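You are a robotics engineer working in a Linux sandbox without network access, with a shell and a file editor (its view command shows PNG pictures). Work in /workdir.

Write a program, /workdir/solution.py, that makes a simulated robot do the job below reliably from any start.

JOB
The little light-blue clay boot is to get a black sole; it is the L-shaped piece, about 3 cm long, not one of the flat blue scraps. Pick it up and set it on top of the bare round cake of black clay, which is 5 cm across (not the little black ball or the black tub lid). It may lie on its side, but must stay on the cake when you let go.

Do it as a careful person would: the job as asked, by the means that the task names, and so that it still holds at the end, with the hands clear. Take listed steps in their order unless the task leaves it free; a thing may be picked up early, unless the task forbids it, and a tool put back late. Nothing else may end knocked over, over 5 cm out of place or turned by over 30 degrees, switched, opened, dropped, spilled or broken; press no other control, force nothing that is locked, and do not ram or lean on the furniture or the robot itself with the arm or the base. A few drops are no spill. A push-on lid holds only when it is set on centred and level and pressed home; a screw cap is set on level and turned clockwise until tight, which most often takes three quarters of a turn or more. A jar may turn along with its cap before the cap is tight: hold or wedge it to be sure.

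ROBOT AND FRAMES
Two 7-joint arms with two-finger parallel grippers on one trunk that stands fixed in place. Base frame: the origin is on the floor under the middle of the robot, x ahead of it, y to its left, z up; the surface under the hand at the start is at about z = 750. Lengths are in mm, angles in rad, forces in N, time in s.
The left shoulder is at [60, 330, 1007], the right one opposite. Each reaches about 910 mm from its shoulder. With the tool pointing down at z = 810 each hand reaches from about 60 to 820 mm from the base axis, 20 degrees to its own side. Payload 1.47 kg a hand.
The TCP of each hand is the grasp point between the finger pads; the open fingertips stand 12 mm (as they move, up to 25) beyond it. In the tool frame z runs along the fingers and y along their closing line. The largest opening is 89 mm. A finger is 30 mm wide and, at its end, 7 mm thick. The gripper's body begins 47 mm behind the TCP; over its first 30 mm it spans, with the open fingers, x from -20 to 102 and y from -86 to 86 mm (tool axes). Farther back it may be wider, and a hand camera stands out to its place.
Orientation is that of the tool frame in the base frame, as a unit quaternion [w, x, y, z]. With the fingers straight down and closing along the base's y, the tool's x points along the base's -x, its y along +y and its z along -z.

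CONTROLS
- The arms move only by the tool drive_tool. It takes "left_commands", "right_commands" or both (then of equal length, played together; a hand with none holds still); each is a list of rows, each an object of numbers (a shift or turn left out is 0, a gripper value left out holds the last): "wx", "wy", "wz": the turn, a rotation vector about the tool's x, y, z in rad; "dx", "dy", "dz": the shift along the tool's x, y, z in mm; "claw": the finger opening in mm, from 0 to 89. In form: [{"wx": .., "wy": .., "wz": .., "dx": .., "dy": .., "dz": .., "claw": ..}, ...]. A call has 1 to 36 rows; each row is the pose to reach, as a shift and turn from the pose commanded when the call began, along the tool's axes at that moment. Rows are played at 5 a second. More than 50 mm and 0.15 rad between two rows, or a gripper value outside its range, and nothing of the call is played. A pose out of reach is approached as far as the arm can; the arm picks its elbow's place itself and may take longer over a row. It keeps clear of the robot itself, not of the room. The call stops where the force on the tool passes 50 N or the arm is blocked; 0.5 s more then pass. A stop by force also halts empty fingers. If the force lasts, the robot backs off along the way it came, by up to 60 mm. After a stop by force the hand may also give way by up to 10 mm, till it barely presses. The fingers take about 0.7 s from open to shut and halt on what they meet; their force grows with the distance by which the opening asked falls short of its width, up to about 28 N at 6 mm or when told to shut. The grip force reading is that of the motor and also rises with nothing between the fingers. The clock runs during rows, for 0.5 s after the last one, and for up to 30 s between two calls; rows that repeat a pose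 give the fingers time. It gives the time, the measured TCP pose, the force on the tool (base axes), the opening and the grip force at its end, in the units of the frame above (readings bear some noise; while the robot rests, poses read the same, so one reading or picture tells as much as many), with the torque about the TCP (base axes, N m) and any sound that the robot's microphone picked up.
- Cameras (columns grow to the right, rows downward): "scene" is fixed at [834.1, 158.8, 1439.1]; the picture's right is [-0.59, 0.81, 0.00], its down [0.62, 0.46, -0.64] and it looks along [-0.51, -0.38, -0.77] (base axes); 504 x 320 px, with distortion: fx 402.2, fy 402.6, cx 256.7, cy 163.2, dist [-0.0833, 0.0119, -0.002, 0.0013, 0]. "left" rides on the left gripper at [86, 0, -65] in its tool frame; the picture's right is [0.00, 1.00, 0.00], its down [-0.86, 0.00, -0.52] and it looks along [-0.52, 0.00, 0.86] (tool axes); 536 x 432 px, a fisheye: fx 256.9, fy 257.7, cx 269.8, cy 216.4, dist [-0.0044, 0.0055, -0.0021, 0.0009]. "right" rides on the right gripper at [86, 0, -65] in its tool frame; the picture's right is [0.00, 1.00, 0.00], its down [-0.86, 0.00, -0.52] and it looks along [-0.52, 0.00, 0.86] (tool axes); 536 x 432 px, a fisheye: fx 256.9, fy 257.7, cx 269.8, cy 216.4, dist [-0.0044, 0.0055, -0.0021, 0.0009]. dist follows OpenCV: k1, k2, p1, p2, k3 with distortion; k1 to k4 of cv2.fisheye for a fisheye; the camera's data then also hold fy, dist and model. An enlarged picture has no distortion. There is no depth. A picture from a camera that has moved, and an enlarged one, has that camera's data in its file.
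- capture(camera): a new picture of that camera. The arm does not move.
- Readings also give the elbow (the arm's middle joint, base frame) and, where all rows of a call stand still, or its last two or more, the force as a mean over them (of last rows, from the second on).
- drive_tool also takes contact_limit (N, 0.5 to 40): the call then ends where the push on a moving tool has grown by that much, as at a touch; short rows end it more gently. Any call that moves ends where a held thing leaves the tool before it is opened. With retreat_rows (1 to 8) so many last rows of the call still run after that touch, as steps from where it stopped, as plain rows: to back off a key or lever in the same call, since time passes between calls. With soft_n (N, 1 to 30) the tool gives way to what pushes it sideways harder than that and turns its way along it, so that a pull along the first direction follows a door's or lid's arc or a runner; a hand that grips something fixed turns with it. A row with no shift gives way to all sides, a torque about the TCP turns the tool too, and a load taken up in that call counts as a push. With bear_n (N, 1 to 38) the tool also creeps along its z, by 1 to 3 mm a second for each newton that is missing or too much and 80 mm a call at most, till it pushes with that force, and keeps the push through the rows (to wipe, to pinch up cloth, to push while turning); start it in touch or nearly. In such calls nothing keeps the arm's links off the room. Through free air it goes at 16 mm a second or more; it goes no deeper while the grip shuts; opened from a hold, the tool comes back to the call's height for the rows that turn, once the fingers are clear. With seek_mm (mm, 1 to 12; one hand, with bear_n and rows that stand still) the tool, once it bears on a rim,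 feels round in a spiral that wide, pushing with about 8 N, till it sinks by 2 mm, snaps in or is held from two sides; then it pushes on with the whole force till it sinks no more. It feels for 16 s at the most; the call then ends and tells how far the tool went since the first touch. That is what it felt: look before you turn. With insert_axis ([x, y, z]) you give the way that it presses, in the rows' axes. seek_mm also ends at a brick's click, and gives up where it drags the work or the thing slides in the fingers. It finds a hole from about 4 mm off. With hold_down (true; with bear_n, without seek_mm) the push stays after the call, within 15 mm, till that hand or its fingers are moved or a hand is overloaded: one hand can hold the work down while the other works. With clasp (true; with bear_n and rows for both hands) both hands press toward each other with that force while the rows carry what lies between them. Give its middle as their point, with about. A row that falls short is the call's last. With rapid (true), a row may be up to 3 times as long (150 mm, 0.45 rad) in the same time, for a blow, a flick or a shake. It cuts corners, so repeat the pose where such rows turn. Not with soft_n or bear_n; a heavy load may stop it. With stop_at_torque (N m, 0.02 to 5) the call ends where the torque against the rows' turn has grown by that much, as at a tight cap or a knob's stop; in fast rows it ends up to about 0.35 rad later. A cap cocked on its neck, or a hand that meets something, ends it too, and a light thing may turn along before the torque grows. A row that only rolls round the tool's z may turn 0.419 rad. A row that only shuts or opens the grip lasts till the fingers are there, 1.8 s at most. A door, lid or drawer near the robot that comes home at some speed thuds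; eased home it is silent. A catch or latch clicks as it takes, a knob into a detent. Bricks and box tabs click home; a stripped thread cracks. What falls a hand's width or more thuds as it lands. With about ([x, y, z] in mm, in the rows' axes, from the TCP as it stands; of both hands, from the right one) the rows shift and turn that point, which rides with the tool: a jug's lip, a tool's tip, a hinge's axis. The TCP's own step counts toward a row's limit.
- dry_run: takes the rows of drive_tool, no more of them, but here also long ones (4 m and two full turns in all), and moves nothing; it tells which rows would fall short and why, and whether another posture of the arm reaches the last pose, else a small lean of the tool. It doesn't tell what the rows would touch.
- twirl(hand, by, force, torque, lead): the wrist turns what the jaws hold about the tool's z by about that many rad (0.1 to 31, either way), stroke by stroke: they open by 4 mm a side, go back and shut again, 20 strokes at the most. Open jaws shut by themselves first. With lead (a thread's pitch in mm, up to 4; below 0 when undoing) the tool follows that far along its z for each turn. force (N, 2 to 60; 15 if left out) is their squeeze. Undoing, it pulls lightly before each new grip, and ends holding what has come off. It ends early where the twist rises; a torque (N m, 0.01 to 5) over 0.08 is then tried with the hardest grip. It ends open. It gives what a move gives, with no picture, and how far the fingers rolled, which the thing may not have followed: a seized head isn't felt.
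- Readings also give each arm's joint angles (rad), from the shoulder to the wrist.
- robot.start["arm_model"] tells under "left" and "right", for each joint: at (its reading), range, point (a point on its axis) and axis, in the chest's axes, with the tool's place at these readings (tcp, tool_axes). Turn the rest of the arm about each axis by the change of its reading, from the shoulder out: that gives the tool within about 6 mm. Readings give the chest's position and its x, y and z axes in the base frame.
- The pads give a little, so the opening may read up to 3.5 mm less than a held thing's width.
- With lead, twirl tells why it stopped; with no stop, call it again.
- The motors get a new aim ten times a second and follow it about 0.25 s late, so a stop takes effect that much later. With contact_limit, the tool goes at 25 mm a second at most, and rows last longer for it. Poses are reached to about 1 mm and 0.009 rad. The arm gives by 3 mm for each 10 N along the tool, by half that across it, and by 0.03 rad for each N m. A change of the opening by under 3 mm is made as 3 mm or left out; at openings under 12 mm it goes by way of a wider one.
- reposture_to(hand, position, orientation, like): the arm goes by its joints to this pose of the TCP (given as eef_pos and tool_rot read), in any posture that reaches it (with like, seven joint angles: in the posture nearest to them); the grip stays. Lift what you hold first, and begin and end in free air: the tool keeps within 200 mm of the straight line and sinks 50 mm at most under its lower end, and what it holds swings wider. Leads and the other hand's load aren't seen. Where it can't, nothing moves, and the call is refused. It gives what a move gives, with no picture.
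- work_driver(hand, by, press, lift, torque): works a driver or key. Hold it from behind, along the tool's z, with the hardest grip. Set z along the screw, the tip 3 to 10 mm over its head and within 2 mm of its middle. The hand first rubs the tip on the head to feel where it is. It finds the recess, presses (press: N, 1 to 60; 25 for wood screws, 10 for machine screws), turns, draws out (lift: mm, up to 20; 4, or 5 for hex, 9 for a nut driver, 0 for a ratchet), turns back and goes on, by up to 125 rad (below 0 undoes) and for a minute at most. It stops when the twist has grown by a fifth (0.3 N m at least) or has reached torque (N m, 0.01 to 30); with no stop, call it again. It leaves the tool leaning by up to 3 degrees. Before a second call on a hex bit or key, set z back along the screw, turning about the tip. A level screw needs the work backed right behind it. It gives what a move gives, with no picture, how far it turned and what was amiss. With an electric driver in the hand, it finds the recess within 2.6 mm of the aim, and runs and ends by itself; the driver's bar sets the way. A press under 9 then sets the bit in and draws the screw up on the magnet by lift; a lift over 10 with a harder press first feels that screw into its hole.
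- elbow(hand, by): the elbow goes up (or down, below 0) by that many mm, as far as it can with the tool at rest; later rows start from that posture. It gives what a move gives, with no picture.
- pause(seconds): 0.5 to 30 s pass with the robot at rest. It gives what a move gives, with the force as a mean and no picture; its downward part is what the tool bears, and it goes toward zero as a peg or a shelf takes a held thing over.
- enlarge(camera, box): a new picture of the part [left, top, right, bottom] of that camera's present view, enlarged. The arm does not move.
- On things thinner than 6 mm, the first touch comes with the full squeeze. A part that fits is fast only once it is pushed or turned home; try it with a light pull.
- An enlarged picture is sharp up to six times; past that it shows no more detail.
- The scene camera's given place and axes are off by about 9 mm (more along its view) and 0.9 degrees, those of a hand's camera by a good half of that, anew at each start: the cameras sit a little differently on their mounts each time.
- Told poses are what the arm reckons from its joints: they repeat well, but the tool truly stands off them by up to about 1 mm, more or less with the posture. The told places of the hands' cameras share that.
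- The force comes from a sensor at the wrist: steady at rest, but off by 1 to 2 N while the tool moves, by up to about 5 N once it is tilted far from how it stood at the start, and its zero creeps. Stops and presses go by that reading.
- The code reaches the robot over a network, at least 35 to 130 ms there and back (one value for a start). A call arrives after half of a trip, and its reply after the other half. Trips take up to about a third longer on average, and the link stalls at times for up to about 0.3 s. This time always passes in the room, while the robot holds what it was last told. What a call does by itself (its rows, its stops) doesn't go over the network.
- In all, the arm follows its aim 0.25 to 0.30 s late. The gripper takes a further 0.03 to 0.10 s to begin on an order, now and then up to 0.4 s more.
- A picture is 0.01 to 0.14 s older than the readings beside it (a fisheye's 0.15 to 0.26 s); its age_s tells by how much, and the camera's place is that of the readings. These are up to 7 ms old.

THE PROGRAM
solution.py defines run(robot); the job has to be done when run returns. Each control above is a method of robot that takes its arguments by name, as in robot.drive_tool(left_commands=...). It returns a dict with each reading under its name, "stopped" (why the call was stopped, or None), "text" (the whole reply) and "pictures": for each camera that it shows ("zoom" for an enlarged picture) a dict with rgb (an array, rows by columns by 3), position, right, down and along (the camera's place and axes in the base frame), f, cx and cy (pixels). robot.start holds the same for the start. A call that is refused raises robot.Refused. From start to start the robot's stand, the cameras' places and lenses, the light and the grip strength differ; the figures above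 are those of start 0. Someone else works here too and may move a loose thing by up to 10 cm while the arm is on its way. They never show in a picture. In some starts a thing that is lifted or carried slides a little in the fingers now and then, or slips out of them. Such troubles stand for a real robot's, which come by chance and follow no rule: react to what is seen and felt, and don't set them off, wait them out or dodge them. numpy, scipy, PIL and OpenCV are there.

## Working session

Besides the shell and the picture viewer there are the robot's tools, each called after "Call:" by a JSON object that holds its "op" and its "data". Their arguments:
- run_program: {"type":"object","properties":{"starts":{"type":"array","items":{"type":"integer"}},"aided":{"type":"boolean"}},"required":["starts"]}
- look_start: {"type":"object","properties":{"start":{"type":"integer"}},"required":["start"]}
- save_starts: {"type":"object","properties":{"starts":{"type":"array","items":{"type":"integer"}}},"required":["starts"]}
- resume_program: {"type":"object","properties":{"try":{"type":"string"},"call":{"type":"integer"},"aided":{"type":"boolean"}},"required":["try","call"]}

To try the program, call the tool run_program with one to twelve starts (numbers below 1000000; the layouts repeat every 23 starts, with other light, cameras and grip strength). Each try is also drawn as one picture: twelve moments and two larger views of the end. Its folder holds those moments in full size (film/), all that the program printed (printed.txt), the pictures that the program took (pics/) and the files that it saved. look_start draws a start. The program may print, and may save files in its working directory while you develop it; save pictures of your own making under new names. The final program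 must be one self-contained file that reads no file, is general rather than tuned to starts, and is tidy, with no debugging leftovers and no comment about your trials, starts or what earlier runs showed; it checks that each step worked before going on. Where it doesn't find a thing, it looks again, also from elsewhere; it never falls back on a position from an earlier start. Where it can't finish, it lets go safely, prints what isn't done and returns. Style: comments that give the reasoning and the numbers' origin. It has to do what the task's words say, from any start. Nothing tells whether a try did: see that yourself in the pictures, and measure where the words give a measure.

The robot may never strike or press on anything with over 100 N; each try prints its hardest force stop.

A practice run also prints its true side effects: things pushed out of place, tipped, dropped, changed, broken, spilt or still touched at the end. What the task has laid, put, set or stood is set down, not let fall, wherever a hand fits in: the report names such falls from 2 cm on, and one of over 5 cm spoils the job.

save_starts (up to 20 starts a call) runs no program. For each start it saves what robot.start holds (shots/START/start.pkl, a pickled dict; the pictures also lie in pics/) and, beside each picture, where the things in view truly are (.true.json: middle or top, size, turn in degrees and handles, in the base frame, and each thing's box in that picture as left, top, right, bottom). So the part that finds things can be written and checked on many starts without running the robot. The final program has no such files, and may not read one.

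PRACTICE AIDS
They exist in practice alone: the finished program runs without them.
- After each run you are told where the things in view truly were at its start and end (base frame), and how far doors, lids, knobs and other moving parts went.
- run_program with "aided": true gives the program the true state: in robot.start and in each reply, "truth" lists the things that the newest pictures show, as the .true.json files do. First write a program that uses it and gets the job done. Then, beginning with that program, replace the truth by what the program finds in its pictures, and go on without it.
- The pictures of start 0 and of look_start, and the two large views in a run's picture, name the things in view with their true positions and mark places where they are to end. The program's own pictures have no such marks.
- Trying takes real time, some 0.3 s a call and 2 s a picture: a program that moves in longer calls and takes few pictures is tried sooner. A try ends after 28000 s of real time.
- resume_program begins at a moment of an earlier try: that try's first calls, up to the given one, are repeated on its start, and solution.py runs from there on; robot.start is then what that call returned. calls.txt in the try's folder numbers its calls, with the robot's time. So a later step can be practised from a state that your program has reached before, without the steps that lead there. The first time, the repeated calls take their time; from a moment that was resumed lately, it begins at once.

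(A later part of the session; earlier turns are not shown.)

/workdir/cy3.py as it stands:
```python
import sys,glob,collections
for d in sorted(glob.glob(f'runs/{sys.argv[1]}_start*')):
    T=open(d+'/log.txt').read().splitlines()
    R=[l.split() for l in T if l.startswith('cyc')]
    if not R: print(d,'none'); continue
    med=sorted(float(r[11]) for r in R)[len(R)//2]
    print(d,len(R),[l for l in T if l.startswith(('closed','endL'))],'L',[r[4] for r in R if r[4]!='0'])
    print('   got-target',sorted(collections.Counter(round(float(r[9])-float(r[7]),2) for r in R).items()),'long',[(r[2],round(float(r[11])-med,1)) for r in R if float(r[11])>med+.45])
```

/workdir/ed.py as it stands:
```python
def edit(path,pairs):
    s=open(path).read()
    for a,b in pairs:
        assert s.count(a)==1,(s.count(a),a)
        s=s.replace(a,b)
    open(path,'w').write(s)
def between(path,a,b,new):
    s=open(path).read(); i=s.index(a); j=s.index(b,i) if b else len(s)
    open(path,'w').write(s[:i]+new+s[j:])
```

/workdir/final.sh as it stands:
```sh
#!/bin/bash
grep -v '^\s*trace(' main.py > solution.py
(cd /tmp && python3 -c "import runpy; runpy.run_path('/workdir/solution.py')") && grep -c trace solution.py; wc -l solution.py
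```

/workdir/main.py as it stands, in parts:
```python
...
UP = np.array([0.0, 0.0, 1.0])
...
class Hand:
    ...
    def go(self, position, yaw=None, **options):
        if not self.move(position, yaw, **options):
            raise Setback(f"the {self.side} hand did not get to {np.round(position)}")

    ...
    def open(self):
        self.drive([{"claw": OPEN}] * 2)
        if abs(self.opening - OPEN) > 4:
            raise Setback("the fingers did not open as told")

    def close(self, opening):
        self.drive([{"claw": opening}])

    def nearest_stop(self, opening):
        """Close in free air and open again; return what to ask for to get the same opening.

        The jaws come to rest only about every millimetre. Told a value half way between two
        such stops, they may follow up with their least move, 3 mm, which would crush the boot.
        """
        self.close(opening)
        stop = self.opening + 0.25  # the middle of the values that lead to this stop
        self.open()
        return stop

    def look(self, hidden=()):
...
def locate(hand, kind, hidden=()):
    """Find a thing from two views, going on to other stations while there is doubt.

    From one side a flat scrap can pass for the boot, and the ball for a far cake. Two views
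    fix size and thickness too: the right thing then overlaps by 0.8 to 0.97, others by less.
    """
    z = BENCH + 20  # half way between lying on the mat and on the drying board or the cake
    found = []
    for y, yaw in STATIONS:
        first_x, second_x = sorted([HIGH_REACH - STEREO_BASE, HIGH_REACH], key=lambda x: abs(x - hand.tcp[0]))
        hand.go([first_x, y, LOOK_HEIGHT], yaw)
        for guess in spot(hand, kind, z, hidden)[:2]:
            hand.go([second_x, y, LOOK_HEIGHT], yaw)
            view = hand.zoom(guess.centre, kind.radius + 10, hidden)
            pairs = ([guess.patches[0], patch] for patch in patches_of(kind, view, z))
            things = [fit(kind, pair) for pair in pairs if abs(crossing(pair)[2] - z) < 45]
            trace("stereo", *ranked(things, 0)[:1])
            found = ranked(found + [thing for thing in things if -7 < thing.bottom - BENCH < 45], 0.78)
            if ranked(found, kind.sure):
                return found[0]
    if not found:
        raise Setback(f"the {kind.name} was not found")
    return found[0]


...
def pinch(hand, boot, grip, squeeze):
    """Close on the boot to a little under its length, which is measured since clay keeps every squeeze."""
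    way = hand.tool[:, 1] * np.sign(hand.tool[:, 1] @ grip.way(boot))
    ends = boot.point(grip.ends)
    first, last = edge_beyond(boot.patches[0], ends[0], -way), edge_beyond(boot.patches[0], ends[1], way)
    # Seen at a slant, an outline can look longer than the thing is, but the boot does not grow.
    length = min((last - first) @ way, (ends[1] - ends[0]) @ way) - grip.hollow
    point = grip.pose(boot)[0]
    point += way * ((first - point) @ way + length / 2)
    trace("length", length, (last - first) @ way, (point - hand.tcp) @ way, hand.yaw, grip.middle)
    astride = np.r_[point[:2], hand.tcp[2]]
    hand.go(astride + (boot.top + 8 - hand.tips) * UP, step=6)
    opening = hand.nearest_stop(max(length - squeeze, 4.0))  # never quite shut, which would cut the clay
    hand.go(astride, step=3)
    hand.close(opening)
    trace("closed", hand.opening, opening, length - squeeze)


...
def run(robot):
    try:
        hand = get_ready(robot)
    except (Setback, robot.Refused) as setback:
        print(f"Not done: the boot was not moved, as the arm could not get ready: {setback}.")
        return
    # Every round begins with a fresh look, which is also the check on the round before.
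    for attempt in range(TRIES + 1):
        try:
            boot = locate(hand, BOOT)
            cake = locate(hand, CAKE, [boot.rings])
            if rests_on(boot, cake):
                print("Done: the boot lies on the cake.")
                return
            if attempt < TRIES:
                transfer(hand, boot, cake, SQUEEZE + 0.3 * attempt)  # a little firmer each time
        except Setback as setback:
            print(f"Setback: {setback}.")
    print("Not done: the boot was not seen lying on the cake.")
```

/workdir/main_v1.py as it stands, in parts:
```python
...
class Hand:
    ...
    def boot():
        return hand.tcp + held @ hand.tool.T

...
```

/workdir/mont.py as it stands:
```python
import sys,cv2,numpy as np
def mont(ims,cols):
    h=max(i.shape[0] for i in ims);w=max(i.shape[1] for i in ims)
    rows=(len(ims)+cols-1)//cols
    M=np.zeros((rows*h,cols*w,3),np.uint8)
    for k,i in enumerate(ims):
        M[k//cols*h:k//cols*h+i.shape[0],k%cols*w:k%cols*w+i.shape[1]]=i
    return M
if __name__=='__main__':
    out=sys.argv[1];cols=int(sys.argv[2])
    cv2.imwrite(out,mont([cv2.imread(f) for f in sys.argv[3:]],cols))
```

```bash
cd /workdir && python3 cy3.py 035
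```

```text
runs/035_start22 40 ['closed 22.90 23.15 22.80', 'endL 23.30'] L ['24.51', '24.51', '24.60', '24.60', '24.62', '24.20', '24.12', '24.00', '23.91', '23.60', '23.31']
   got-target [(-0.25, 38), (0.05, 2)] long [('17', 4.6)]
runs/035_start41 40 ['closed 22.40 22.65 22.99', 'endL 23.18'] L ['24.59', '24.58', '24.58', '24.48', '24.09', '23.88', '23.78', '23.68', '23.48', '23.49', '23.18']
   got-target [(-0.25, 40)] long [('1', 4.6)]
runs/035_start42 40 ['closed 22.80 23.05 22.48', 'endL 22.48'] L ['24.38', '24.18', '24.18', '24.19', '23.58', '23.48', '23.18', '22.99', '22.78', '22.59', '22.29']
   got-target [(-0.25, 37), (0.15, 3)] long []
runs/035_start5 40 ['closed 22.80 23.05 22.92', 'endL 24.33'] L ['24.63', '24.82', '24.63', '24.72', '24.62', '24.73', '24.52', '24.63', '24.34', '24.53', '24.23']
   got-target [(-0.25, 40)] long []
```

```bash
cd /workdir && python3 - <<'E'
from ed import *
edit('main.py',[
('''        self.close(opening)
        stop = self.opening + 0.25  # the middle of the values that lead to this stop
        self.open()
        return stop
''','''        self.close(opening)
        stop = self.opening + 0.25  # the middle of the values that lead to this stop
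        self.open()
        return stop if abs(stop - opening) < 1.2 else opening
'''),
('''    hand.go(astride + (boot.top + 8 - hand.tips) * UP, step=6)
''','''    hand.go(astride + (boot.top + 8 - hand.tips) * UP, step=6)  # just over the boot, where the jaws are free
'''),
('''    hand.go(astride, step=3)
''','''    hand.go(astride, step=3, contact_limit=3)
'''),
('''    """Close on the boot to a little under its length, which is measured since clay keeps every squeeze."""
''','''    """Close on the boot to a little under its length. That is measured, since clay does not stop the jaws."""
'''),
('''    From one side a flat scrap can pass for the boot, and the ball for a far cake. Two views
    fix size and thickness too: the right thing then overlaps by 0.8 to 0.97, others by less.
''','''    From one side a flat scrap can pass for the boot, and the ball for a far cake. Two views
    fix size and thickness too; an overlap of 0.78 still allows an outline 1 mm off all round.
'''),
('''        except Setback as setback:
            print(f"Setback: {setback}.")
''','''        except (Setback, robot.Refused) as setback:
            print(f"Setback: {setback}.")
'''),
])
E
./final.sh; awk 'length>120' solution.py; sed -n '/def open/,/def look(/p;/^def pinch/,/^def draw_clear/p' solution.py
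```

```text
0
680 solution.py
    def open(self):
        self.drive([{"claw": OPEN}] * 2)
        if abs(self.opening - OPEN) > 4:
            raise Setback("the fingers did not open as told")

    def close(self, opening):
        self.drive([{"claw": opening}])

    def nearest_stop(self, opening):
        """Close in free air and open again; return what to ask for to get the same opening.

        The jaws come to rest only about every millimetre. Told a value half way between two
        such stops, they may follow up with their least move, 3 mm, which would crush the boot.
        """
        self.close(opening)
        stop = self.opening + 0.25  # the middle of the values that lead to this stop
        self.open()
        return stop if abs(stop - opening) < 1.2 else opening

    def look(self, hidden=()):
def pinch(hand, boot, grip, squeeze):
    """Close on the boot to a little under its length. That is measured, since clay does not stop the jaws."""
    way = hand.tool[:, 1] * np.sign(hand.tool[:, 1] @ grip.way(boot))
    ends = boot.point(grip.ends)
    first, last = edge_beyond(boot.patches[0], ends[0], -way), edge_beyond(boot.patches[0], ends[1], way)
    # Seen at a slant, an outline can look longer than the thing is, but the boot does not grow.
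    length = min((last - first) @ way, (ends[1] - ends[0]) @ way) - grip.hollow
    point = grip.pose(boot)[0]
    point += way * ((first - point) @ way + length / 2)
    astride = np.r_[point[:2], hand.tcp[2]]
    hand.go(astride + (boot.top + 8 - hand.tips) * UP, step=6)  # just over the boot, where the jaws are free
    opening = hand.nearest_stop(max(length - squeeze, 4.0))  # never quite shut, which would cut the clay
    hand.go(astride, step=3, contact_limit=3)
    hand.close(opening)


def draw_clear(hand, boot):
```

Call:
{"op": "run_program", "data": {"starts": [112,113,114,115,116,117,118,119,120,121,122,123], "aided": false}}

```text
start 112: the program ran to its end; ended at 78 s after 52 calls; force stops 0; side effects: none; picture: runs/036_start112/film.png
truly, at the start (base frame, mm): smooth clay boot middle [663.0, -189.0, 783.0]; black clay lump middle [530.0, -160.0, 764.0]; blue clay ball middle [515.0, 35.0, 769.0]; white work tile middle [545.0, 60.0, 753.0], turned -88.0 degrees; pink clay ball middle [580.0, 95.0, 768.0]; clear clay roller middle [545.0, 163.0, 762.0], turned -89.0 degrees; black clay ball middle [588.0, 25.0, 765.0]; green modelling tool middle [533.0, -328.0, 756.0], turned 37.0 degrees; pointed clay offcut middle [535.0, -229.0, 755.0]; clear rolling paddle middle [515.0, 245.0, 767.0], turned -94.0 degrees; lamp head middle [702.0, -390.0, 1115.0], turned to 15.0 degrees (shut 0.0, open 30.0); steel detail rod middle [594.0, -370.0, 756.0], turned 36.0 degrees; blue clay tub lid middle [695.0, 35.0, 792.0], turned -98.0 degrees; big clay offcut middle [602.0, -327.0, 755.0]; white clay tub lid middle [700.0, 140.0, 792.0], turned -90.0 degrees; grey craft mat middle [615.0, -299.0, 751.0], turned -90.0 degrees
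truly, at the end (base frame, mm): smooth clay boot middle [527.0, -162.0, 780.0]; black clay lump middle [530.0, -160.0, 764.0]; pointed clay offcut middle [535.0, -229.0, 755.0]; pink clay bead middle [720.0, -157.0, 837.0], turned -108.0 degrees; beige clay bead middle [735.0, -112.0, 837.0], turned -108.0 degrees; oval clay offcut middle [648.0, -236.0, 755.0]; pink bead stick middle [721.0, -157.0, 796.0], turned -108.0 degrees; clay trimming middle [505.0, -294.0, 754.0], turned -90.0 degrees; clay trimming middle [624.0, -292.0, 754.0], turned -90.0 degrees; grey craft mat middle [615.0, -299.0, 751.0], turned -90.0 degrees; clay trimming middle [600.0, -309.0, 753.0], turned -90.0 degrees; beige bead stick middle [736.0, -111.0, 796.0], turned -108.0 degrees; clay trimming middle [652.0, -282.0, 754.0], turned -90.0 degrees; wooden drying board middle [718.0, -144.0, 765.0], turned -108.0 degrees; green modelling tool middle [533.0, -328.0, 756.0], turned 37.0 degrees; big clay offcut middle [602.0, -327.0, 755.0]
truly, parts that move: lamp head turns from 0 (shut) to 30 (open) degrees: 15 at the start, 15 to 15 on the way, 15 at the end; tablet back key slides from 0 (shut) to 1 (open) mm: -0 at the start, -0 to -0 on the way, -0 at the end; tablet next key slides from 0 (shut) to 1 (open) mm: -0 at the start, -0 to -0 on the way, -0 at the end; kitchen scale tare button slides from 0 (shut) to 2 (open) mm: -0 at the start, -0 to -0 on the way, -0 at the end
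Done: the boot lies on the cake.

start 113: the program ran to its end; ended at 72 s after 52 calls; force stops 0; side effects: none; picture: runs/036_start113/film.png
truly, at the start (base frame, mm): smooth clay boot middle [663.0, -189.0, 783.0]; black clay lump middle [530.0, -160.0, 764.0]; blue clay ball middle [515.0, 35.0, 769.0]; white work tile middle [545.0, 60.0, 753.0], turned -88.0 degrees; pink clay ball middle [580.0, 95.0, 768.0]; clear clay roller middle [545.0, 163.0, 762.0], turned -89.0 degrees; black clay ball middle [588.0, 25.0, 765.0]; lamp head middle [702.0, -390.0, 1115.0], turned to 15.0 degrees (shut 0.0, open 30.0); clear rolling paddle middle [515.0, 245.0, 767.0], turned -94.0 degrees; blue clay tub lid middle [695.0, 35.0, 792.0], turned -98.0 degrees; green modelling tool middle [533.0, -328.0, 756.0], turned 37.0 degrees; white clay tub lid middle [700.0, 140.0, 792.0], turned -90.0 degrees; tablet next key middle [607.0, -568.0, 852.0], slid to -0.0 (shut 0.0, open 1.0); blue clay tub middle [695.0, 35.0, 772.0], turned -98.0 degrees; tablet back key middle [595.0, -556.0, 827.0], slid to -0.0 (shut 0.0, open 1.0); steel detail rod middle [594.0, -370.0, 756.0], turned 36.0 degrees
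truly, at the end (base frame, mm): smooth clay boot middle [528.0, -162.0, 780.0]; black clay lump middle [530.0, -160.0, 764.0]; pointed clay offcut middle [535.0, -229.0, 755.0]; pink clay bead middle [720.0, -157.0, 837.0], turned -108.0 degrees; beige clay bead middle [735.0, -112.0, 837.0], turned -108.0 degrees; oval clay offcut middle [648.0, -236.0, 755.0]; pink bead stick middle [721.0, -157.0, 796.0], turned -108.0 degrees; clay trimming middle [505.0, -294.0, 754.0], turned -90.0 degrees; clay trimming middle [624.0, -292.0, 754.0], turned -90.0 degrees; grey craft mat middle [615.0, -299.0, 751.0], turned -90.0 degrees; clay trimming middle [600.0, -309.0, 753.0], turned -90.0 degrees; beige bead stick middle [736.0, -111.0, 796.0], turned -108.0 degrees; wooden drying board middle [718.0, -144.0, 765.0], turned -108.0 degrees; green modelling tool middle [533.0, -328.0, 756.0], turned 37.0 degrees; big clay offcut middle [602.0, -327.0, 755.0]; black clay ball middle [588.0, 25.0, 765.0]
truly, parts that move: lamp head turns from 0 (shut) to 30 (open) degrees: 15 at the start, 15 to 15 on the way, 15 at the end; tablet next key slides from 0 (shut) to 1 (open) mm: -0 at the start, -0 to -0 on the way, -0 at the end; tablet back key slides from 0 (shut) to 1 (open) mm: -0 at the start, -0 to -0 on the way, -0 at the end; tablet power key slides from 0 (shut) to 1 (open) mm: -0 at the start, -0 to -0 on the way, -0 at the end; tablet holder turns from 0 (shut) to -45 (open) degrees: 0.1 at the start, 0.1 to 0.1 on the way, 0.1 at the end
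Done: the boot lies on the cake.

start 114: the program ran to its end; ended at 84 s after 55 calls; force stops 0; side effects: none; picture: runs/036_start114/film.png
truly, at the start (base frame, mm): smooth clay boot middle [663.0, -189.0, 783.0]; black clay lump middle [530.0, -160.0, 764.0]; blue clay ball middle [515.0, 35.0, 769.0]; white work tile middle [545.0, 60.0, 753.0], turned -88.0 degrees; black clay ball middle [588.0, 25.0, 765.0]; pink clay ball middle [580.0, 95.0, 768.0]; clear clay roller middle [545.0, 163.0, 762.0], turned -89.0 degrees; blue clay tub lid middle [695.0, 35.0, 792.0], turned -98.0 degrees; blue clay tub middle [695.0, 35.0, 772.0], turned -98.0 degrees; clear rolling paddle middle [515.0, 245.0, 767.0], turned -94.0 degrees; white clay tub lid middle [700.0, 140.0, 792.0], turned -90.0 degrees; beige clay bead middle [736.0, -112.0, 837.0], turned -108.0 degrees; pointed clay offcut middle [535.0, -229.0, 755.0]; pink clay bead middle [720.0, -158.0, 837.0], turned -108.0 degrees; lamp head middle [702.0, -390.0, 1115.0], turned to 15.0 degrees (shut 0.0, open 30.0); white clay tub middle [700.0, 140.0, 772.0], turned -90.0 degrees
truly, at the end (base frame, mm): smooth clay boot middle [528.0, -162.0, 780.0]; black clay lump middle [530.0, -160.0, 764.0]; pointed clay offcut middle [535.0, -229.0, 755.0]; pink clay bead middle [720.0, -157.0, 837.0], turned -108.0 degrees; beige clay bead middle [735.0, -112.0, 837.0], turned -108.0 degrees; oval clay offcut middle [648.0, -236.0, 755.0]; pink bead stick middle [721.0, -157.0, 796.0], turned -108.0 degrees; clay trimming middle [505.0, -294.0, 754.0], turned -90.0 degrees; clay trimming middle [624.0, -292.0, 754.0], turned -90.0 degrees; grey craft mat middle [615.0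, -299.0, 751.0], turned -90.0 degrees; clay trimming middle [600.0, -309.0, 753.0], turned -90.0 degrees; beige bead stick middle [736.0, -111.0, 796.0], turned -108.0 degrees; clay trimming middle [652.0, -282.0, 754.0], turned -90.0 degrees; green modelling tool middle [533.0, -328.0, 756.0], turned 37.0 degrees; wooden drying board middle [718.0, -144.0, 765.0], turned -108.0 degrees; big clay offcut middle [602.0, -327.0, 755.0]
truly, parts that move: lamp head turns from 0 (shut) to 30 (open) degrees: 15 at the start, 15 to 15 on the way, 15 at the end; kitchen scale tare button slides from 0 (shut) to 2 (open) mm: -0 at the start, -0 to -0 on the way, -0 at the end
Done: the boot lies on the cake.

start 115: the program ran to its end; ended at 73 s after 52 calls; force stops 0; side effects: none; picture: runs/036_start115/film.png
truly, at the start (base frame, mm): smooth clay boot middle [663.0, -139.0, 783.0]; black clay lump middle [530.0, -110.0, 764.0]; green modelling tool middle [533.0, -278.0, 756.0], turned 37.0 degrees; blue clay ball middle [515.0, 85.0, 769.0]; lamp head middle [702.0, -340.0, 1115.0], turned to 15.0 degrees (shut 0.0, open 30.0); steel detail rod middle [594.0, -320.0, 756.0], turned 36.0 degrees; white work tile middle [545.0, 110.0, 753.0], turned -88.0 degrees; pointed clay offcut middle [535.0, -179.0, 755.0]; pink clay ball middle [580.0, 145.0, 768.0]; black clay ball middle [588.0, 75.0, 765.0]; big clay offcut middle [602.0, -277.0, 755.0]; tablet back key middle [595.0, -506.0, 827.0], slid to -0.0 (shut 0.0, open 1.0); tablet next key middle [607.0, -518.0, 852.0], slid to -0.0 (shut 0.0, open 1.0); clear clay roller middle [545.0, 213.0, 762.0], turned -89.0 degrees; tablet power key middle [577.0, -487.0, 787.0],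 slid to -0.0 (shut 0.0, open 1.0); grey craft mat middle [615.0, -249.0, 751.0], turned -90.0 degrees
truly, at the end (base frame, mm): smooth clay boot middle [528.0, -111.0, 780.0]; black clay lump middle [530.0, -110.0, 764.0]; pointed clay offcut middle [535.0, -179.0, 755.0]; pink clay bead middle [720.0, -107.0, 837.0], turned -108.0 degrees; clay trimming middle [505.0, -244.0, 754.0], turned -90.0 degrees; oval clay offcut middle [648.0, -186.0, 755.0]; clay trimming middle [600.0, -259.0, 753.0], turned -90.0 degrees; clay trimming middle [624.0, -242.0, 754.0], turned -90.0 degrees; green modelling tool middle [533.0, -278.0, 756.0], turned 37.0 degrees; grey craft mat middle [615.0, -249.0, 751.0], turned -90.0 degrees; big clay offcut middle [602.0, -277.0, 755.0]; pink bead stick middle [721.0, -107.0, 796.0], turned -108.0 degrees; beige clay bead middle [735.0, -62.0, 837.0], turned -108.0 degrees; steel detail rod middle [594.0, -320.0, 756.0], turned 36.0 degrees; wooden drying board middle [718.0, -94.0, 765.0], turned -108.0 degrees; beige bead stick middle [736.0, -61.0, 796.0], turned -108.0 degrees
truly, parts that move: lamp head turns from 0 (shut) to 30 (open) degrees: 15 at the start, 15 to 15 on the way, 15 at the end; tablet back key slides from 0 (shut) to 1 (open) mm: -0 at the start, -0 to -0 on the way, -0 at the end; tablet next key slides from 0 (shut) to 1 (open) mm: -0 at the start, -0 to -0 on the way, -0 at the end; tablet power key slides from 0 (shut) to 1 (open) mm: -0 at the start, -0 to -0 on the way, -0 at the end; tablet holder turns from 0 (shut) to -45 (open) degrees: 0.1 at the start, 0.1 to 0.1 on the way, 0.1 at the end
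Done: the boot lies on the cake.

start 116: the program ran to its end; ended at 75 s after 53 calls; force stops 0; side effects: none; picture: runs/036_start116/film.png
truly, at the start (base frame, mm): smooth clay boot middle [663.0, -239.0, 783.0]; black clay lump middle [530.0, -210.0, 764.0]; blue clay ball middle [515.0, -15.0, 769.0]; pink clay ball middle [580.0, 45.0, 768.0]; white work tile middle [545.0, 10.0, 753.0], turned -88.0 degrees; black clay ball middle [588.0, -25.0, 765.0]; clear clay roller middle [545.0, 113.0, 762.0], turned -89.0 degrees; blue clay tub lid middle [695.0, -15.0, 792.0], turned -98.0 degrees; white clay tub lid middle [700.0, 90.0, 792.0], turned -90.0 degrees; lamp head middle [702.0, -440.0, 1115.0], turned to 15.0 degrees (shut 0.0, open 30.0); clear rolling paddle middle [515.0, 195.0, 767.0], turned -94.0 degrees; blue clay tub middle [695.0, -15.0, 772.0], turned -98.0 degrees; white clay tub middle [700.0, 90.0, 772.0], turned -90.0 degrees; kitchen scale tare button middle [622.0, 211.0, 769.0], slid to -0.0 (shut 0.0, open 2.0); beige clay bead middle [736.0, -162.0, 837.0], turned -108.0 degrees; clay trimming middle [505.0, -344.0, 754.0], turned -90.0 degrees
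truly, at the end (base frame, mm): smooth clay boot middle [527.0, -212.0, 780.0]; black clay lump middle [530.0, -210.0, 764.0]; pink clay bead middle [720.0, -207.0, 837.0], turned -108.0 degrees; beige clay bead middle [735.0, -162.0, 837.0], turned -108.0 degrees; pointed clay offcut middle [535.0, -279.0, 755.0]; pink bead stick middle [721.0, -207.0, 796.0], turned -108.0 degrees; black clay ball middle [588.0, -25.0, 765.0]; beige bead stick middle [736.0, -161.0, 796.0], turned -108.0 degrees; blue clay ball middle [515.0, -15.0, 769.0]; oval clay offcut middle [648.0, -286.0, 755.0]; wooden drying board middle [717.0, -194.0, 765.0], turned -108.0 degrees; blue clay tub lid middle [695.0, -15.0, 792.0], turned -98.0 degrees; clay trimming middle [505.0, -344.0, 754.0], turned -90.0 degrees; white work tile middle [545.0, 10.0, 753.0], turned -88.0 degrees; clay trimming middle [624.0, -342.0, 754.0], turned -90.0 degrees; clay trimming middle [652.0, -332.0, 754.0], turned -90.0 degrees
truly, parts that move: lamp head turns from 0 (shut) to 30 (open) degrees: 15 at the start, 15 to 15 on the way, 15 at the end; kitchen scale tare button slides from 0 (shut) to 2 (open) mm: -0 at the start, -0 to -0 on the way, -0 at the end; tablet next key slides from 0 (shut) to 1 (open) mm: -0 at the start, -0 to -0 on the way, -0 at the end; tablet back key slides from 0 (shut) to 1 (open) mm: -0 at the start, -0 to -0 on the way, -0 at the end
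Done: the boot lies on the cake.

start 117: the program ran to its end; ended at 78 s after 53 calls; force stops 0; side effects: none; picture: runs/036_start117/film.png
truly, at the start (base frame, mm): smooth clay boot middle [663.0, -189.0, 783.0]; black clay lump middle [530.0, -160.0, 764.0]; tablet next key middle [607.0, -568.0, 852.0], slid to -0.0 (shut 0.0, open 1.0); tablet back key middle [595.0, -556.0, 827.0], slid to -0.0 (shut 0.0, open 1.0); tablet power key middle [577.0, -537.0, 787.0], slid to -0.0 (shut 0.0, open 1.0); white tablet middle [658.0, -494.0, 818.0], turned -136.0 degrees; steel detail rod middle [594.0, -370.0, 756.0], turned 36.0 degrees; green modelling tool middle [533.0, -328.0, 756.0], turned 37.0 degrees; tablet holder middle [661.0, -497.0, 817.0], turned to 0.1 degrees (shut 0.0, open -45.0); lamp head middle [702.0, -390.0, 1115.0], turned to 15.0 degrees (shut 0.0, open 30.0); bead bowl middle [490.0, -590.0, 767.0], turned -90.0 degrees; pink tablet case middle [627.0, -462.0, 756.0], turned -136.0 degrees; big clay offcut middle [602.0, -327.0, 755.0]; tablet case stand middle [674.0, -511.0, 794.0], turned to 0.0 degrees (shut 0.0, open -40.0); grey craft mat middle [615.0, -299.0, 751.0], turned -90.0 degrees; pointed clay offcut middle [535.0, -229.0, 755.0]
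truly, at the end (base frame, mm): smooth clay boot middle [529.0, -162.0, 780.0]; black clay lump middle [530.0, -160.0, 764.0]; pointed clay offcut middle [535.0, -229.0, 755.0]; pink clay bead middle [720.0, -157.0, 837.0], turned -108.0 degrees; beige clay bead middle [736.0, -112.0, 837.0], turned -108.0 degrees; oval clay offcut middle [648.0, -236.0, 755.0]; pink bead stick middle [721.0, -157.0, 796.0], turned -108.0 degrees; clay trimming middle [505.0, -294.0, 754.0], turned -90.0 degrees; clay trimming middle [624.0, -292.0, 754.0], turned -90.0 degrees; grey craft mat middle [615.0, -299.0, 751.0], turned -90.0 degrees; clay trimming middle [600.0, -309.0, 753.0], turned -90.0 degrees; clay trimming middle [652.0, -282.0, 754.0], turned -90.0 degrees; beige bead stick middle [736.0, -111.0, 796.0], turned -108.0 degrees; green modelling tool middle [533.0, -328.0, 756.0], turned 37.0 degrees; wooden drying board middle [718.0, -144.0, 765.0], turned -108.0 degrees; big clay offcut middle [602.0, -327.0, 755.0]
truly, parts that move: tablet next key slides from 0 (shut) to 1 (open) mm: -0 at the start, -0 to -0 on the way, -0 at the end; tablet back key slides from 0 (shut) to 1 (open) mm: -0 at the start, -0 to -0 on the way, -0 at the end; tablet power key slides from 0 (shut) to 1 (open) mm: -0 at the start, -0 to -0 on the way, -0 at the end; tablet holder turns from 0 (shut) to -45 (open) degrees: 0.1 at the start, 0.1 to 0.1 on the way, 0.1 at the end; lamp head turns from 0 (shut) to 30 (open) degrees: 15 at the start, 15 to 15 on the way, 15 at the end; tablet case stand turns from 0 (shut) to -40 (open) degrees: 0 at the start, 0 to 0 on the way, 0 at the end
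Done: the boot lies on the cake.

start 118: the program ran to its end; ended at 72 s after 52 calls; force stops 0; side effects: none; picture: runs/036_start118/film.png
truly, at the start (base frame, mm): smooth clay boot middle [663.0, -139.0, 783.0]; black clay lump middle [530.0, -110.0, 764.0]; blue clay ball middle [515.0, 85.0, 769.0]; black clay ball middle [588.0, 75.0, 765.0]; white work tile middle [545.0, 110.0, 753.0], turned -88.0 degrees; pink clay ball middle [580.0, 145.0, 768.0]; clear clay roller middle [545.0, 213.0, 762.0], turned -89.0 degrees; blue clay tub lid middle [695.0, 85.0, 792.0], turned -98.0 degrees; blue clay tub middle [695.0, 85.0, 772.0], turned -98.0 degrees; green modelling tool middle [533.0, -278.0, 756.0], turned 37.0 degrees; white clay tub lid middle [700.0, 190.0, 792.0], turned -90.0 degrees; lamp head middle [702.0, -340.0, 1115.0], turned to 15.0 degrees (shut 0.0, open 30.0); beige clay bead middle [736.0, -62.0, 837.0], turned -108.0 degrees; steel detail rod middle [594.0, -320.0, 756.0], turned 36.0 degrees; clear rolling paddle middle [515.0, 295.0, 767.0], turned -94.0 degrees; tablet next key middle [607.0, -518.0, 852.0], slid to -0.0 (shut 0.0, open 1.0)
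truly, at the end (base frame, mm): smooth clay boot middle [528.0, -112.0, 780.0]; black clay lump middle [530.0, -110.0, 764.0]; pointed clay offcut middle [535.0, -179.0, 755.0]; pink clay bead middle [720.0, -107.0, 837.0], turned -108.0 degrees; clay trimming middle [505.0, -244.0, 754.0], turned -90.0 degrees; oval clay offcut middle [648.0, -186.0, 755.0]; clay trimming middle [624.0, -242.0, 754.0], turned -90.0 degrees; green modelling tool middle [533.0, -278.0, 756.0], turned 37.0 degrees; grey craft mat middle [615.0, -249.0, 751.0], turned -90.0 degrees; big clay offcut middle [602.0, -277.0, 755.0]; pink bead stick middle [721.0, -107.0, 796.0], turned -108.0 degrees; beige clay bead middle [735.0, -62.0, 837.0], turned -108.0 degrees; steel detail rod middle [594.0, -320.0, 756.0], turned 36.0 degrees; wooden drying board middle [718.0, -94.0, 765.0], turned -108.0 degrees; beige bead stick middle [736.0, -61.0, 796.0], turned -108.0 degrees; lamp head middle [702.0, -340.0, 1115.0], turned to 15.0 degrees (shut 0.0, open 30.0)
truly, parts that move: lamp head turns from 0 (shut) to 30 (open) degrees: 15 at the start, 15 to 15 on the way, 15 at the end; tablet next key slides from 0 (shut) to 1 (open) mm: -0 at the start, -0 to -0 on the way, -0 at the end; tablet power key slides from 0 (shut) to 1 (open) mm: -0 at the start, -0 to -0 on the way, -0 at the end; tablet holder turns from 0 (shut) to -45 (open) degrees: 0.1 at the start, 0.1 to 0.1 on the way, 0.1 at the end
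Done: the boot lies on the cake.

start 119: the program ran to its end; ended at 75 s after 53 calls; force stops 0; side effects: none; picture: runs/036_start119/film.png
truly, at the start (base frame, mm): smooth clay boot middle [663.0, -239.0, 783.0]; black clay lump middle [530.0, -210.0, 764.0]; green modelling tool middle [533.0, -378.0, 756.0], turned 37.0 degrees; blue clay ball middle [515.0, -15.0, 769.0]; lamp head middle [702.0, -440.0, 1115.0], turned to 15.0 degrees (shut 0.0, open 30.0); steel detail rod middle [594.0, -420.0, 756.0], turned 36.0 degrees; tablet next key middle [607.0, -618.0, 852.0], slid to -0.0 (shut 0.0, open 1.0); tablet back key middle [595.0, -606.0, 827.0], slid to -0.0 (shut 0.0, open 1.0); pink clay ball middle [580.0, 45.0, 768.0]; clear clay roller middle [545.0, 113.0, 762.0], turned -89.0 degrees; white work tile middle [545.0, 10.0, 753.0], turned -88.0 degrees; tablet power key middle [577.0, -587.0, 787.0], slid to -0.0 (shut 0.0, open 1.0); white tablet middle [658.0, -544.0, 818.0], turned -136.0 degrees; big clay offcut middle [602.0, -377.0, 755.0]; tablet holder middle [661.0, -547.0, 817.0], turned to 0.1 degrees (shut 0.0, open -45.0); black clay ball middle [588.0, -25.0, 765.0]
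truly, at the end (base frame, mm): smooth clay boot middle [529.0, -212.0, 780.0]; black clay lump middle [530.0, -210.0, 764.0]; pink clay bead middle [720.0, -207.0, 837.0], turned -108.0 degrees; beige clay bead middle [735.0, -162.0, 837.0], turned -108.0 degrees; pointed clay offcut middle [535.0, -279.0, 755.0]; pink bead stick middle [721.0, -207.0, 796.0], turned -108.0 degrees; black clay ball middle [588.0, -25.0, 765.0]; beige bead stick middle [736.0, -161.0, 796.0], turned -108.0 degrees; blue clay ball middle [515.0, -15.0, 769.0]; oval clay offcut middle [648.0, -286.0, 755.0]; wooden drying board middle [717.0, -194.0, 765.0], turned -108.0 degrees; blue clay tub lid middle [695.0, -15.0, 792.0], turned -98.0 degrees; clay trimming middle [505.0, -344.0, 754.0], turned -90.0 degrees; white work tile middle [545.0, 10.0, 753.0], turned -88.0 degrees; clay trimming middle [624.0, -342.0, 754.0], turned -90.0 degrees; clay trimming middle [652.0, -332.0, 754.0], turned -90.0 degrees
truly, parts that move: lamp head turns from 0 (shut) to 30 (open) degrees: 15 at the start, 15 to 15 on the way, 15 at the end; tablet next key slides from 0 (shut) to 1 (open) mm: -0 at the start, -0 to -0 on the way, -0 at the end; tablet back key slides from 0 (shut) to 1 (open) mm: -0 at the start, -0 to -0 on the way, -0 at the end; tablet power key slides from 0 (shut) to 1 (open) mm: -0 at the start, -0 to -0 on the way, -0 at the end; tablet holder turns from 0 (shut) to -45 (open) degrees: 0.1 at the start, 0.1 to 0.1 on the way, 0.1 at the end
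Done: the boot lies on the cake.

start 120: the program ran to its end; ended at 75 s after 54 calls; force stops 0; side effects: none; picture: runs/036_start120/film.png
truly, at the start (base frame, mm): smooth clay boot middle [663.0, -189.0, 783.0]; black clay lump middle [530.0, -160.0, 764.0]; blue clay ball middle [515.0, 35.0, 769.0]; white work tile middle [545.0, 60.0, 753.0], turned -88.0 degrees; black clay ball middle [588.0, 25.0, 765.0]; pink clay ball middle [580.0, 95.0, 768.0]; green modelling tool middle [533.0, -328.0, 756.0], turned 37.0 degrees; clear clay roller middle [545.0, 163.0, 762.0], turned -89.0 degrees; pointed clay offcut middle [535.0, -229.0, 755.0]; lamp head middle [702.0, -390.0, 1115.0], turned to 15.0 degrees (shut 0.0, open 30.0); steel detail rod middle [594.0, -370.0, 756.0], turned 36.0 degrees; blue clay tub lid middle [695.0, 35.0, 792.0], turned -98.0 degrees; big clay offcut middle [602.0, -327.0, 755.0]; blue clay tub middle [695.0, 35.0, 772.0], turned -98.0 degrees; grey craft mat middle [615.0, -299.0, 751.0], turned -90.0 degrees; clear rolling paddle middle [515.0, 245.0, 767.0], turned -94.0 degrees
truly, at the end (base frame, mm): smooth clay boot middle [528.0, -163.0, 780.0]; black clay lump middle [530.0, -160.0, 764.0]; pointed clay offcut middle [535.0, -229.0, 755.0]; pink clay bead middle [720.0, -157.0, 837.0], turned -108.0 degrees; beige clay bead middle [735.0, -112.0, 837.0], turned -108.0 degrees; oval clay offcut middle [648.0, -236.0, 755.0]; pink bead stick middle [721.0, -157.0, 796.0], turned -108.0 degrees; clay trimming middle [505.0, -294.0, 754.0], turned -90.0 degrees; clay trimming middle [624.0, -292.0, 754.0], turned -90.0 degrees; grey craft mat middle [615.0, -299.0, 751.0], turned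 -90.0 degrees; clay trimming middle [600.0, -309.0, 753.0], turned -90.0 degrees; beige bead stick middle [736.0, -111.0, 796.0], turned -108.0 degrees; clay trimming middle [652.0, -282.0, 754.0], turned -90.0 degrees; wooden drying board middle [718.0, -144.0, 765.0], turned -108.0 degrees; green modelling tool middle [533.0, -328.0, 756.0], turned 37.0 degrees; big clay offcut middle [602.0, -327.0, 755.0]
truly, parts that move: lamp head turns from 0 (shut) to 30 (open) degrees: 15 at the start, 15 to 15 on the way, 15 at the end; tablet back key slides from 0 (shut) to 1 (open) mm: -0 at the start, -0 to -0 on the way, -0 at the end; tablet next key slides from 0 (shut) to 1 (open) mm: -0 at the start, -0 to -0 on the way, -0 at the end; tablet power key slides from 0 (shut) to 1 (open) mm: -0 at the start, -0 to -0 on the way, -0 at the end
Done: the boot lies on the cake.

start 121: the program ran to its end; ended at 76 s after 53 calls; force stops 0; side effects: none; picture: runs/036_start121/film.png
truly, at the start (base frame, mm): smooth clay boot middle [663.0, -139.0, 783.0]; black clay lump middle [530.0, -110.0, 764.0]; tablet next key middle [607.0, -518.0, 852.0], slid to -0.0 (shut 0.0, open 1.0); tablet back key middle [595.0, -506.0, 827.0], slid to -0.0 (shut 0.0, open 1.0); lamp head middle [702.0, -340.0, 1115.0], turned to 15.0 degrees (shut 0.0, open 30.0); tablet power key middle [577.0, -487.0, 787.0], slid to -0.0 (shut 0.0, open 1.0); white tablet middle [658.0, -444.0, 818.0], turned -136.0 degrees; tablet holder middle [661.0, -447.0, 817.0], turned to 0.1 degrees (shut 0.0, open -45.0); green modelling tool middle [533.0, -278.0, 756.0], turned 37.0 degrees; steel detail rod middle [594.0, -320.0, 756.0], turned 36.0 degrees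; bead bowl middle [490.0, -540.0, 767.0], turned -90.0 degrees; pink tablet case middle [628.0, -412.0, 756.0], turned -136.0 degrees; big clay offcut middle [602.0, -277.0, 755.0]; tablet case stand middle [674.0, -461.0, 794.0], turned to 0.0 degrees (shut 0.0, open -40.0); blue clay ball middle [515.0, 85.0, 769.0]; grey craft mat middle [615.0, -249.0, 751.0], turned -90.0 degrees
truly, at the end (base frame, mm): smooth clay boot middle [528.0, -112.0, 780.0]; black clay lump middle [530.0, -110.0, 764.0]; pointed clay offcut middle [535.0, -179.0, 755.0]; pink clay bead middle [720.0, -106.0, 837.0], turned -108.0 degrees; clay trimming middle [505.0, -244.0, 754.0], turned -90.0 degrees; oval clay offcut middle [648.0, -186.0, 755.0]; clay trimming middle [601.0, -259.0, 753.0], turned -90.0 degrees; clay trimming middle [624.0, -241.0, 754.0], turned -90.0 degrees; green modelling tool middle [533.0, -278.0, 756.0], turned 37.0 degrees; grey craft mat middle [615.0, -249.0, 751.0], turned -90.0 degrees; big clay offcut middle [602.0, -277.0, 755.0]; pink bead stick middle [721.0, -107.0, 796.0], turned -108.0 degrees; beige clay bead middle [736.0, -61.0, 837.0], turned -108.0 degrees; steel detail rod middle [594.0, -320.0, 756.0], turned 36.0 degrees; wooden drying board middle [718.0, -94.0, 765.0], turned -108.0 degrees; beige bead stick middle [736.0, -61.0, 796.0], turned -108.0 degrees
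truly, parts that move: tablet next key slides from 0 (shut) to 1 (open) mm: -0 at the start, -0 to -0 on the way, -0 at the end; tablet back key slides from 0 (shut) to 1 (open) mm: -0 at the start, -0 to -0 on the way, -0 at the end; lamp head turns from 0 (shut) to 30 (open) degrees: 15 at the start, 15 to 15 on the way, 15 at the end; tablet power key slides from 0 (shut) to 1 (open) mm: -0 at the start, -0 to -0 on the way, -0 at the end; tablet holder turns from 0 (shut) to -45 (open) degrees: 0.1 at the start, 0.1 to 0.1 on the way, 0.1 at the end; tablet case stand turns from 0 (shut) to -40 (open) degrees: 0 at the start, 0 to 0 on the way, 0 at the end
Done: the boot lies on the cake.

start 122: the program ran to its end; ended at 71 s after 53 calls; force stops 0; side effects: none; picture: runs/036_start122/film.png
truly, at the start (base frame, mm): smooth clay boot middle [663.0, -239.0, 783.0]; black clay lump middle [530.0, -210.0, 764.0]; green modelling tool middle [533.0, -378.0, 756.0], turned 37.0 degrees; pointed clay offcut middle [535.0, -279.0, 755.0]; steel detail rod middle [594.0, -420.0, 756.0], turned 36.0 degrees; big clay offcut middle [602.0, -377.0, 755.0]; grey craft mat middle [615.0, -349.0, 751.0], turned -90.0 degrees; blue clay ball middle [515.0, -15.0, 769.0]; clear clay roller middle [545.0, 113.0, 762.0], turned -89.0 degrees; oval clay offcut middle [648.0, -286.0, 755.0]; white work tile middle [545.0, 10.0, 753.0], turned -88.0 degrees; pink clay ball middle [580.0, 45.0, 768.0]; tablet power key middle [577.0, -587.0, 787.0], slid to -0.0 (shut 0.0, open 1.0); tablet back key middle [595.0, -606.0, 827.0], slid to -0.0 (shut 0.0, open 1.0); pink tablet case middle [628.0, -512.0, 756.0], turned -136.0 degrees; lamp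 head middle [702.0, -440.0, 1115.0], turned to 15.0 degrees (shut 0.0, open 30.0)
truly, at the end (base frame, mm): smooth clay boot middle [528.0, -212.0, 780.0]; black clay lump middle [530.0, -210.0, 764.0]; pink clay bead middle [720.0, -207.0, 837.0], turned -108.0 degrees; beige clay bead middle [735.0, -161.0, 837.0], turned -108.0 degrees; pointed clay offcut middle [535.0, -279.0, 755.0]; pink bead stick middle [721.0, -207.0, 796.0], turned -108.0 degrees; black clay ball middle [588.0, -25.0, 765.0]; blue clay ball middle [515.0, -15.0, 769.0]; beige bead stick middle [736.0, -161.0, 796.0], turned -108.0 degrees; oval clay offcut middle [648.0, -286.0, 755.0]; wooden drying board middle [718.0, -194.0, 765.0], turned -108.0 degrees; blue clay tub lid middle [695.0, -15.0, 792.0], turned -98.0 degrees; clay trimming middle [505.0, -344.0, 754.0], turned -90.0 degrees; white work tile middle [545.0, 10.0, 753.0], turned -88.0 degrees; clay trimming middle [624.0, -341.0, 754.0], turned -90.0 degrees; clay trimming middle [502.0, -355.0, 753.0], turned -90.0 degrees
truly, parts that move: tablet power key slides from 0 (shut) to 1 (open) mm: -0 at the start, -0 to -0 on the way, -0 at the end; tablet back key slides from 0 (shut) to 1 (open) mm: -0 at the start, -0 to -0 on the way, -0 at the end; lamp head turns from 0 (shut) to 30 (open) degrees: 15 at the start, 15 to 15 on the way, 15 at the end
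Done: the boot lies on the cake.

start 123: the program ran to its end; ended at 78 s after 55 calls; force stops 0; side effects: none; picture: runs/036_start123/film.png
truly, at the start (base frame, mm): smooth clay boot middle [663.0, -189.0, 783.0]; black clay lump middle [530.0, -160.0, 764.0]; blue clay ball middle [515.0, 35.0, 769.0]; green modelling tool middle [533.0, -328.0, 756.0], turned 37.0 degrees; white work tile middle [545.0, 60.0, 753.0], turned -88.0 degrees; pointed clay offcut middle [535.0, -229.0, 755.0]; pink clay ball middle [580.0, 95.0, 768.0]; black clay ball middle [588.0, 25.0, 765.0]; lamp head middle [702.0, -390.0, 1115.0], turned to 15.0 degrees (shut 0.0, open 30.0); clear clay roller middle [545.0, 163.0, 762.0], turned -89.0 degrees; steel detail rod middle [594.0, -370.0, 756.0], turned 36.0 degrees; big clay offcut middle [602.0, -327.0, 755.0]; grey craft mat middle [615.0, -299.0, 751.0], turned -90.0 degrees; blue clay tub lid middle [695.0, 35.0, 792.0], turned -98.0 degrees; clear rolling paddle middle [515.0, 245.0, 767.0], turned -94.0 degrees; white tablet middle [658.0, -494.0, 818.0], turned -136.0 degrees
truly, at the end (base frame, mm): smooth clay boot middle [527.0, -161.0, 780.0]; black clay lump middle [530.0, -160.0, 764.0]; pointed clay offcut middle [535.0, -229.0, 755.0]; pink clay bead middle [720.0, -157.0, 837.0], turned -108.0 degrees; beige clay bead middle [735.0, -112.0, 837.0], turned -108.0 degrees; oval clay offcut middle [648.0, -236.0, 755.0]; pink bead stick middle [721.0, -157.0, 796.0], turned -108.0 degrees; clay trimming middle [505.0, -294.0, 754.0], turned -90.0 degrees; clay trimming middle [624.0, -292.0, 754.0], turned -90.0 degrees; grey craft mat middle [615.0, -299.0, 751.0], turned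 -90.0 degrees; clay trimming middle [600.0, -309.0, 753.0], turned -90.0 degrees; beige bead stick middle [736.0, -111.0, 796.0], turned -108.0 degrees; clay trimming middle [652.0, -282.0, 754.0], turned -90.0 degrees; green modelling tool middle [533.0, -328.0, 756.0], turned 37.0 degrees; wooden drying board middle [717.0, -144.0, 765.0], turned -108.0 degrees; big clay offcut middle [602.0, -327.0, 755.0]
truly, parts that move: lamp head turns from 0 (shut) to 30 (open) degrees: 15 at the start, 15 to 15 on the way, 15 at the end; tablet back key slides from 0 (shut) to 1 (open) mm: -0 at the start, -0 to -0 on the way, -0 at the end; tablet next key slides from 0 (shut) to 1 (open) mm: -0 at the start, -0 to -0 on the way, -0 at the end; tablet power key slides from 0 (shut) to 1 (open) mm: -0 at the start, -0 to -0 on the way, -0 at the end
Done: the boot lies on the cake.
```

```bash
cd /workdir && cp solution.py solution_036.py && python3 - <<'E'
import glob,cv2
from mont import mont
ims=[]
for d in sorted(glob.glob('runs/036_start*')):
    f=sorted(glob.glob(d+'/pics/*_zoom.png'))[-1]
    ims.append(cv2.putText(cv2.resize(cv2.imread(f),(260,260),interpolation=cv2.INTER_AREA),d.split('start')[1],(3,16),0,.6,(0,255,255),1))
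cv2.imwrite('v/a.png',mont(ims,6))
E
cat runs/036_start*/printed.txt | sort | uniq -c; grep -n -i 'trace\|truth\|pickle\|open(.*[\"'"'"']\|trial\|run [0-9]' solution.py; grep -n '^import\|^from' solution.py
```

```text
     12 Done: the boot lies on the cake.
10:from dataclasses import dataclass
11:from typing import Callable
13:import cv2
14:import numpy as np
15:from scipy.ndimage import map_coordinates
16:from scipy.optimize import minimize
17:from scipy.spatial.transform import Rotation
```

View /workdir/v/a.png

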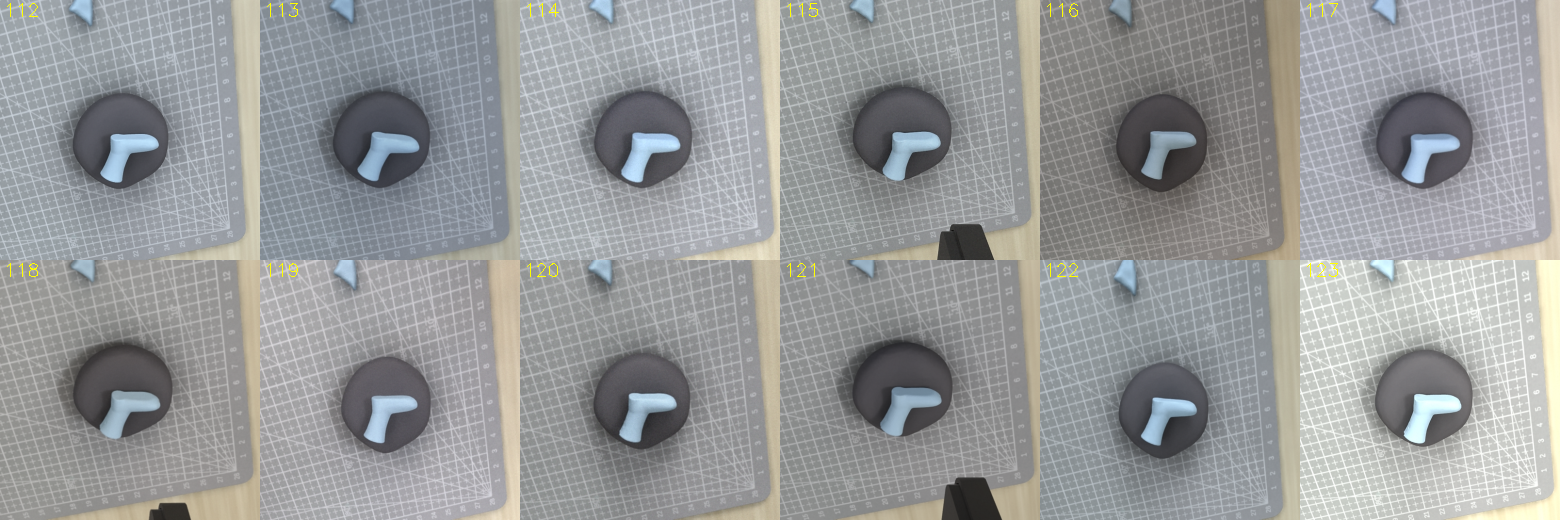

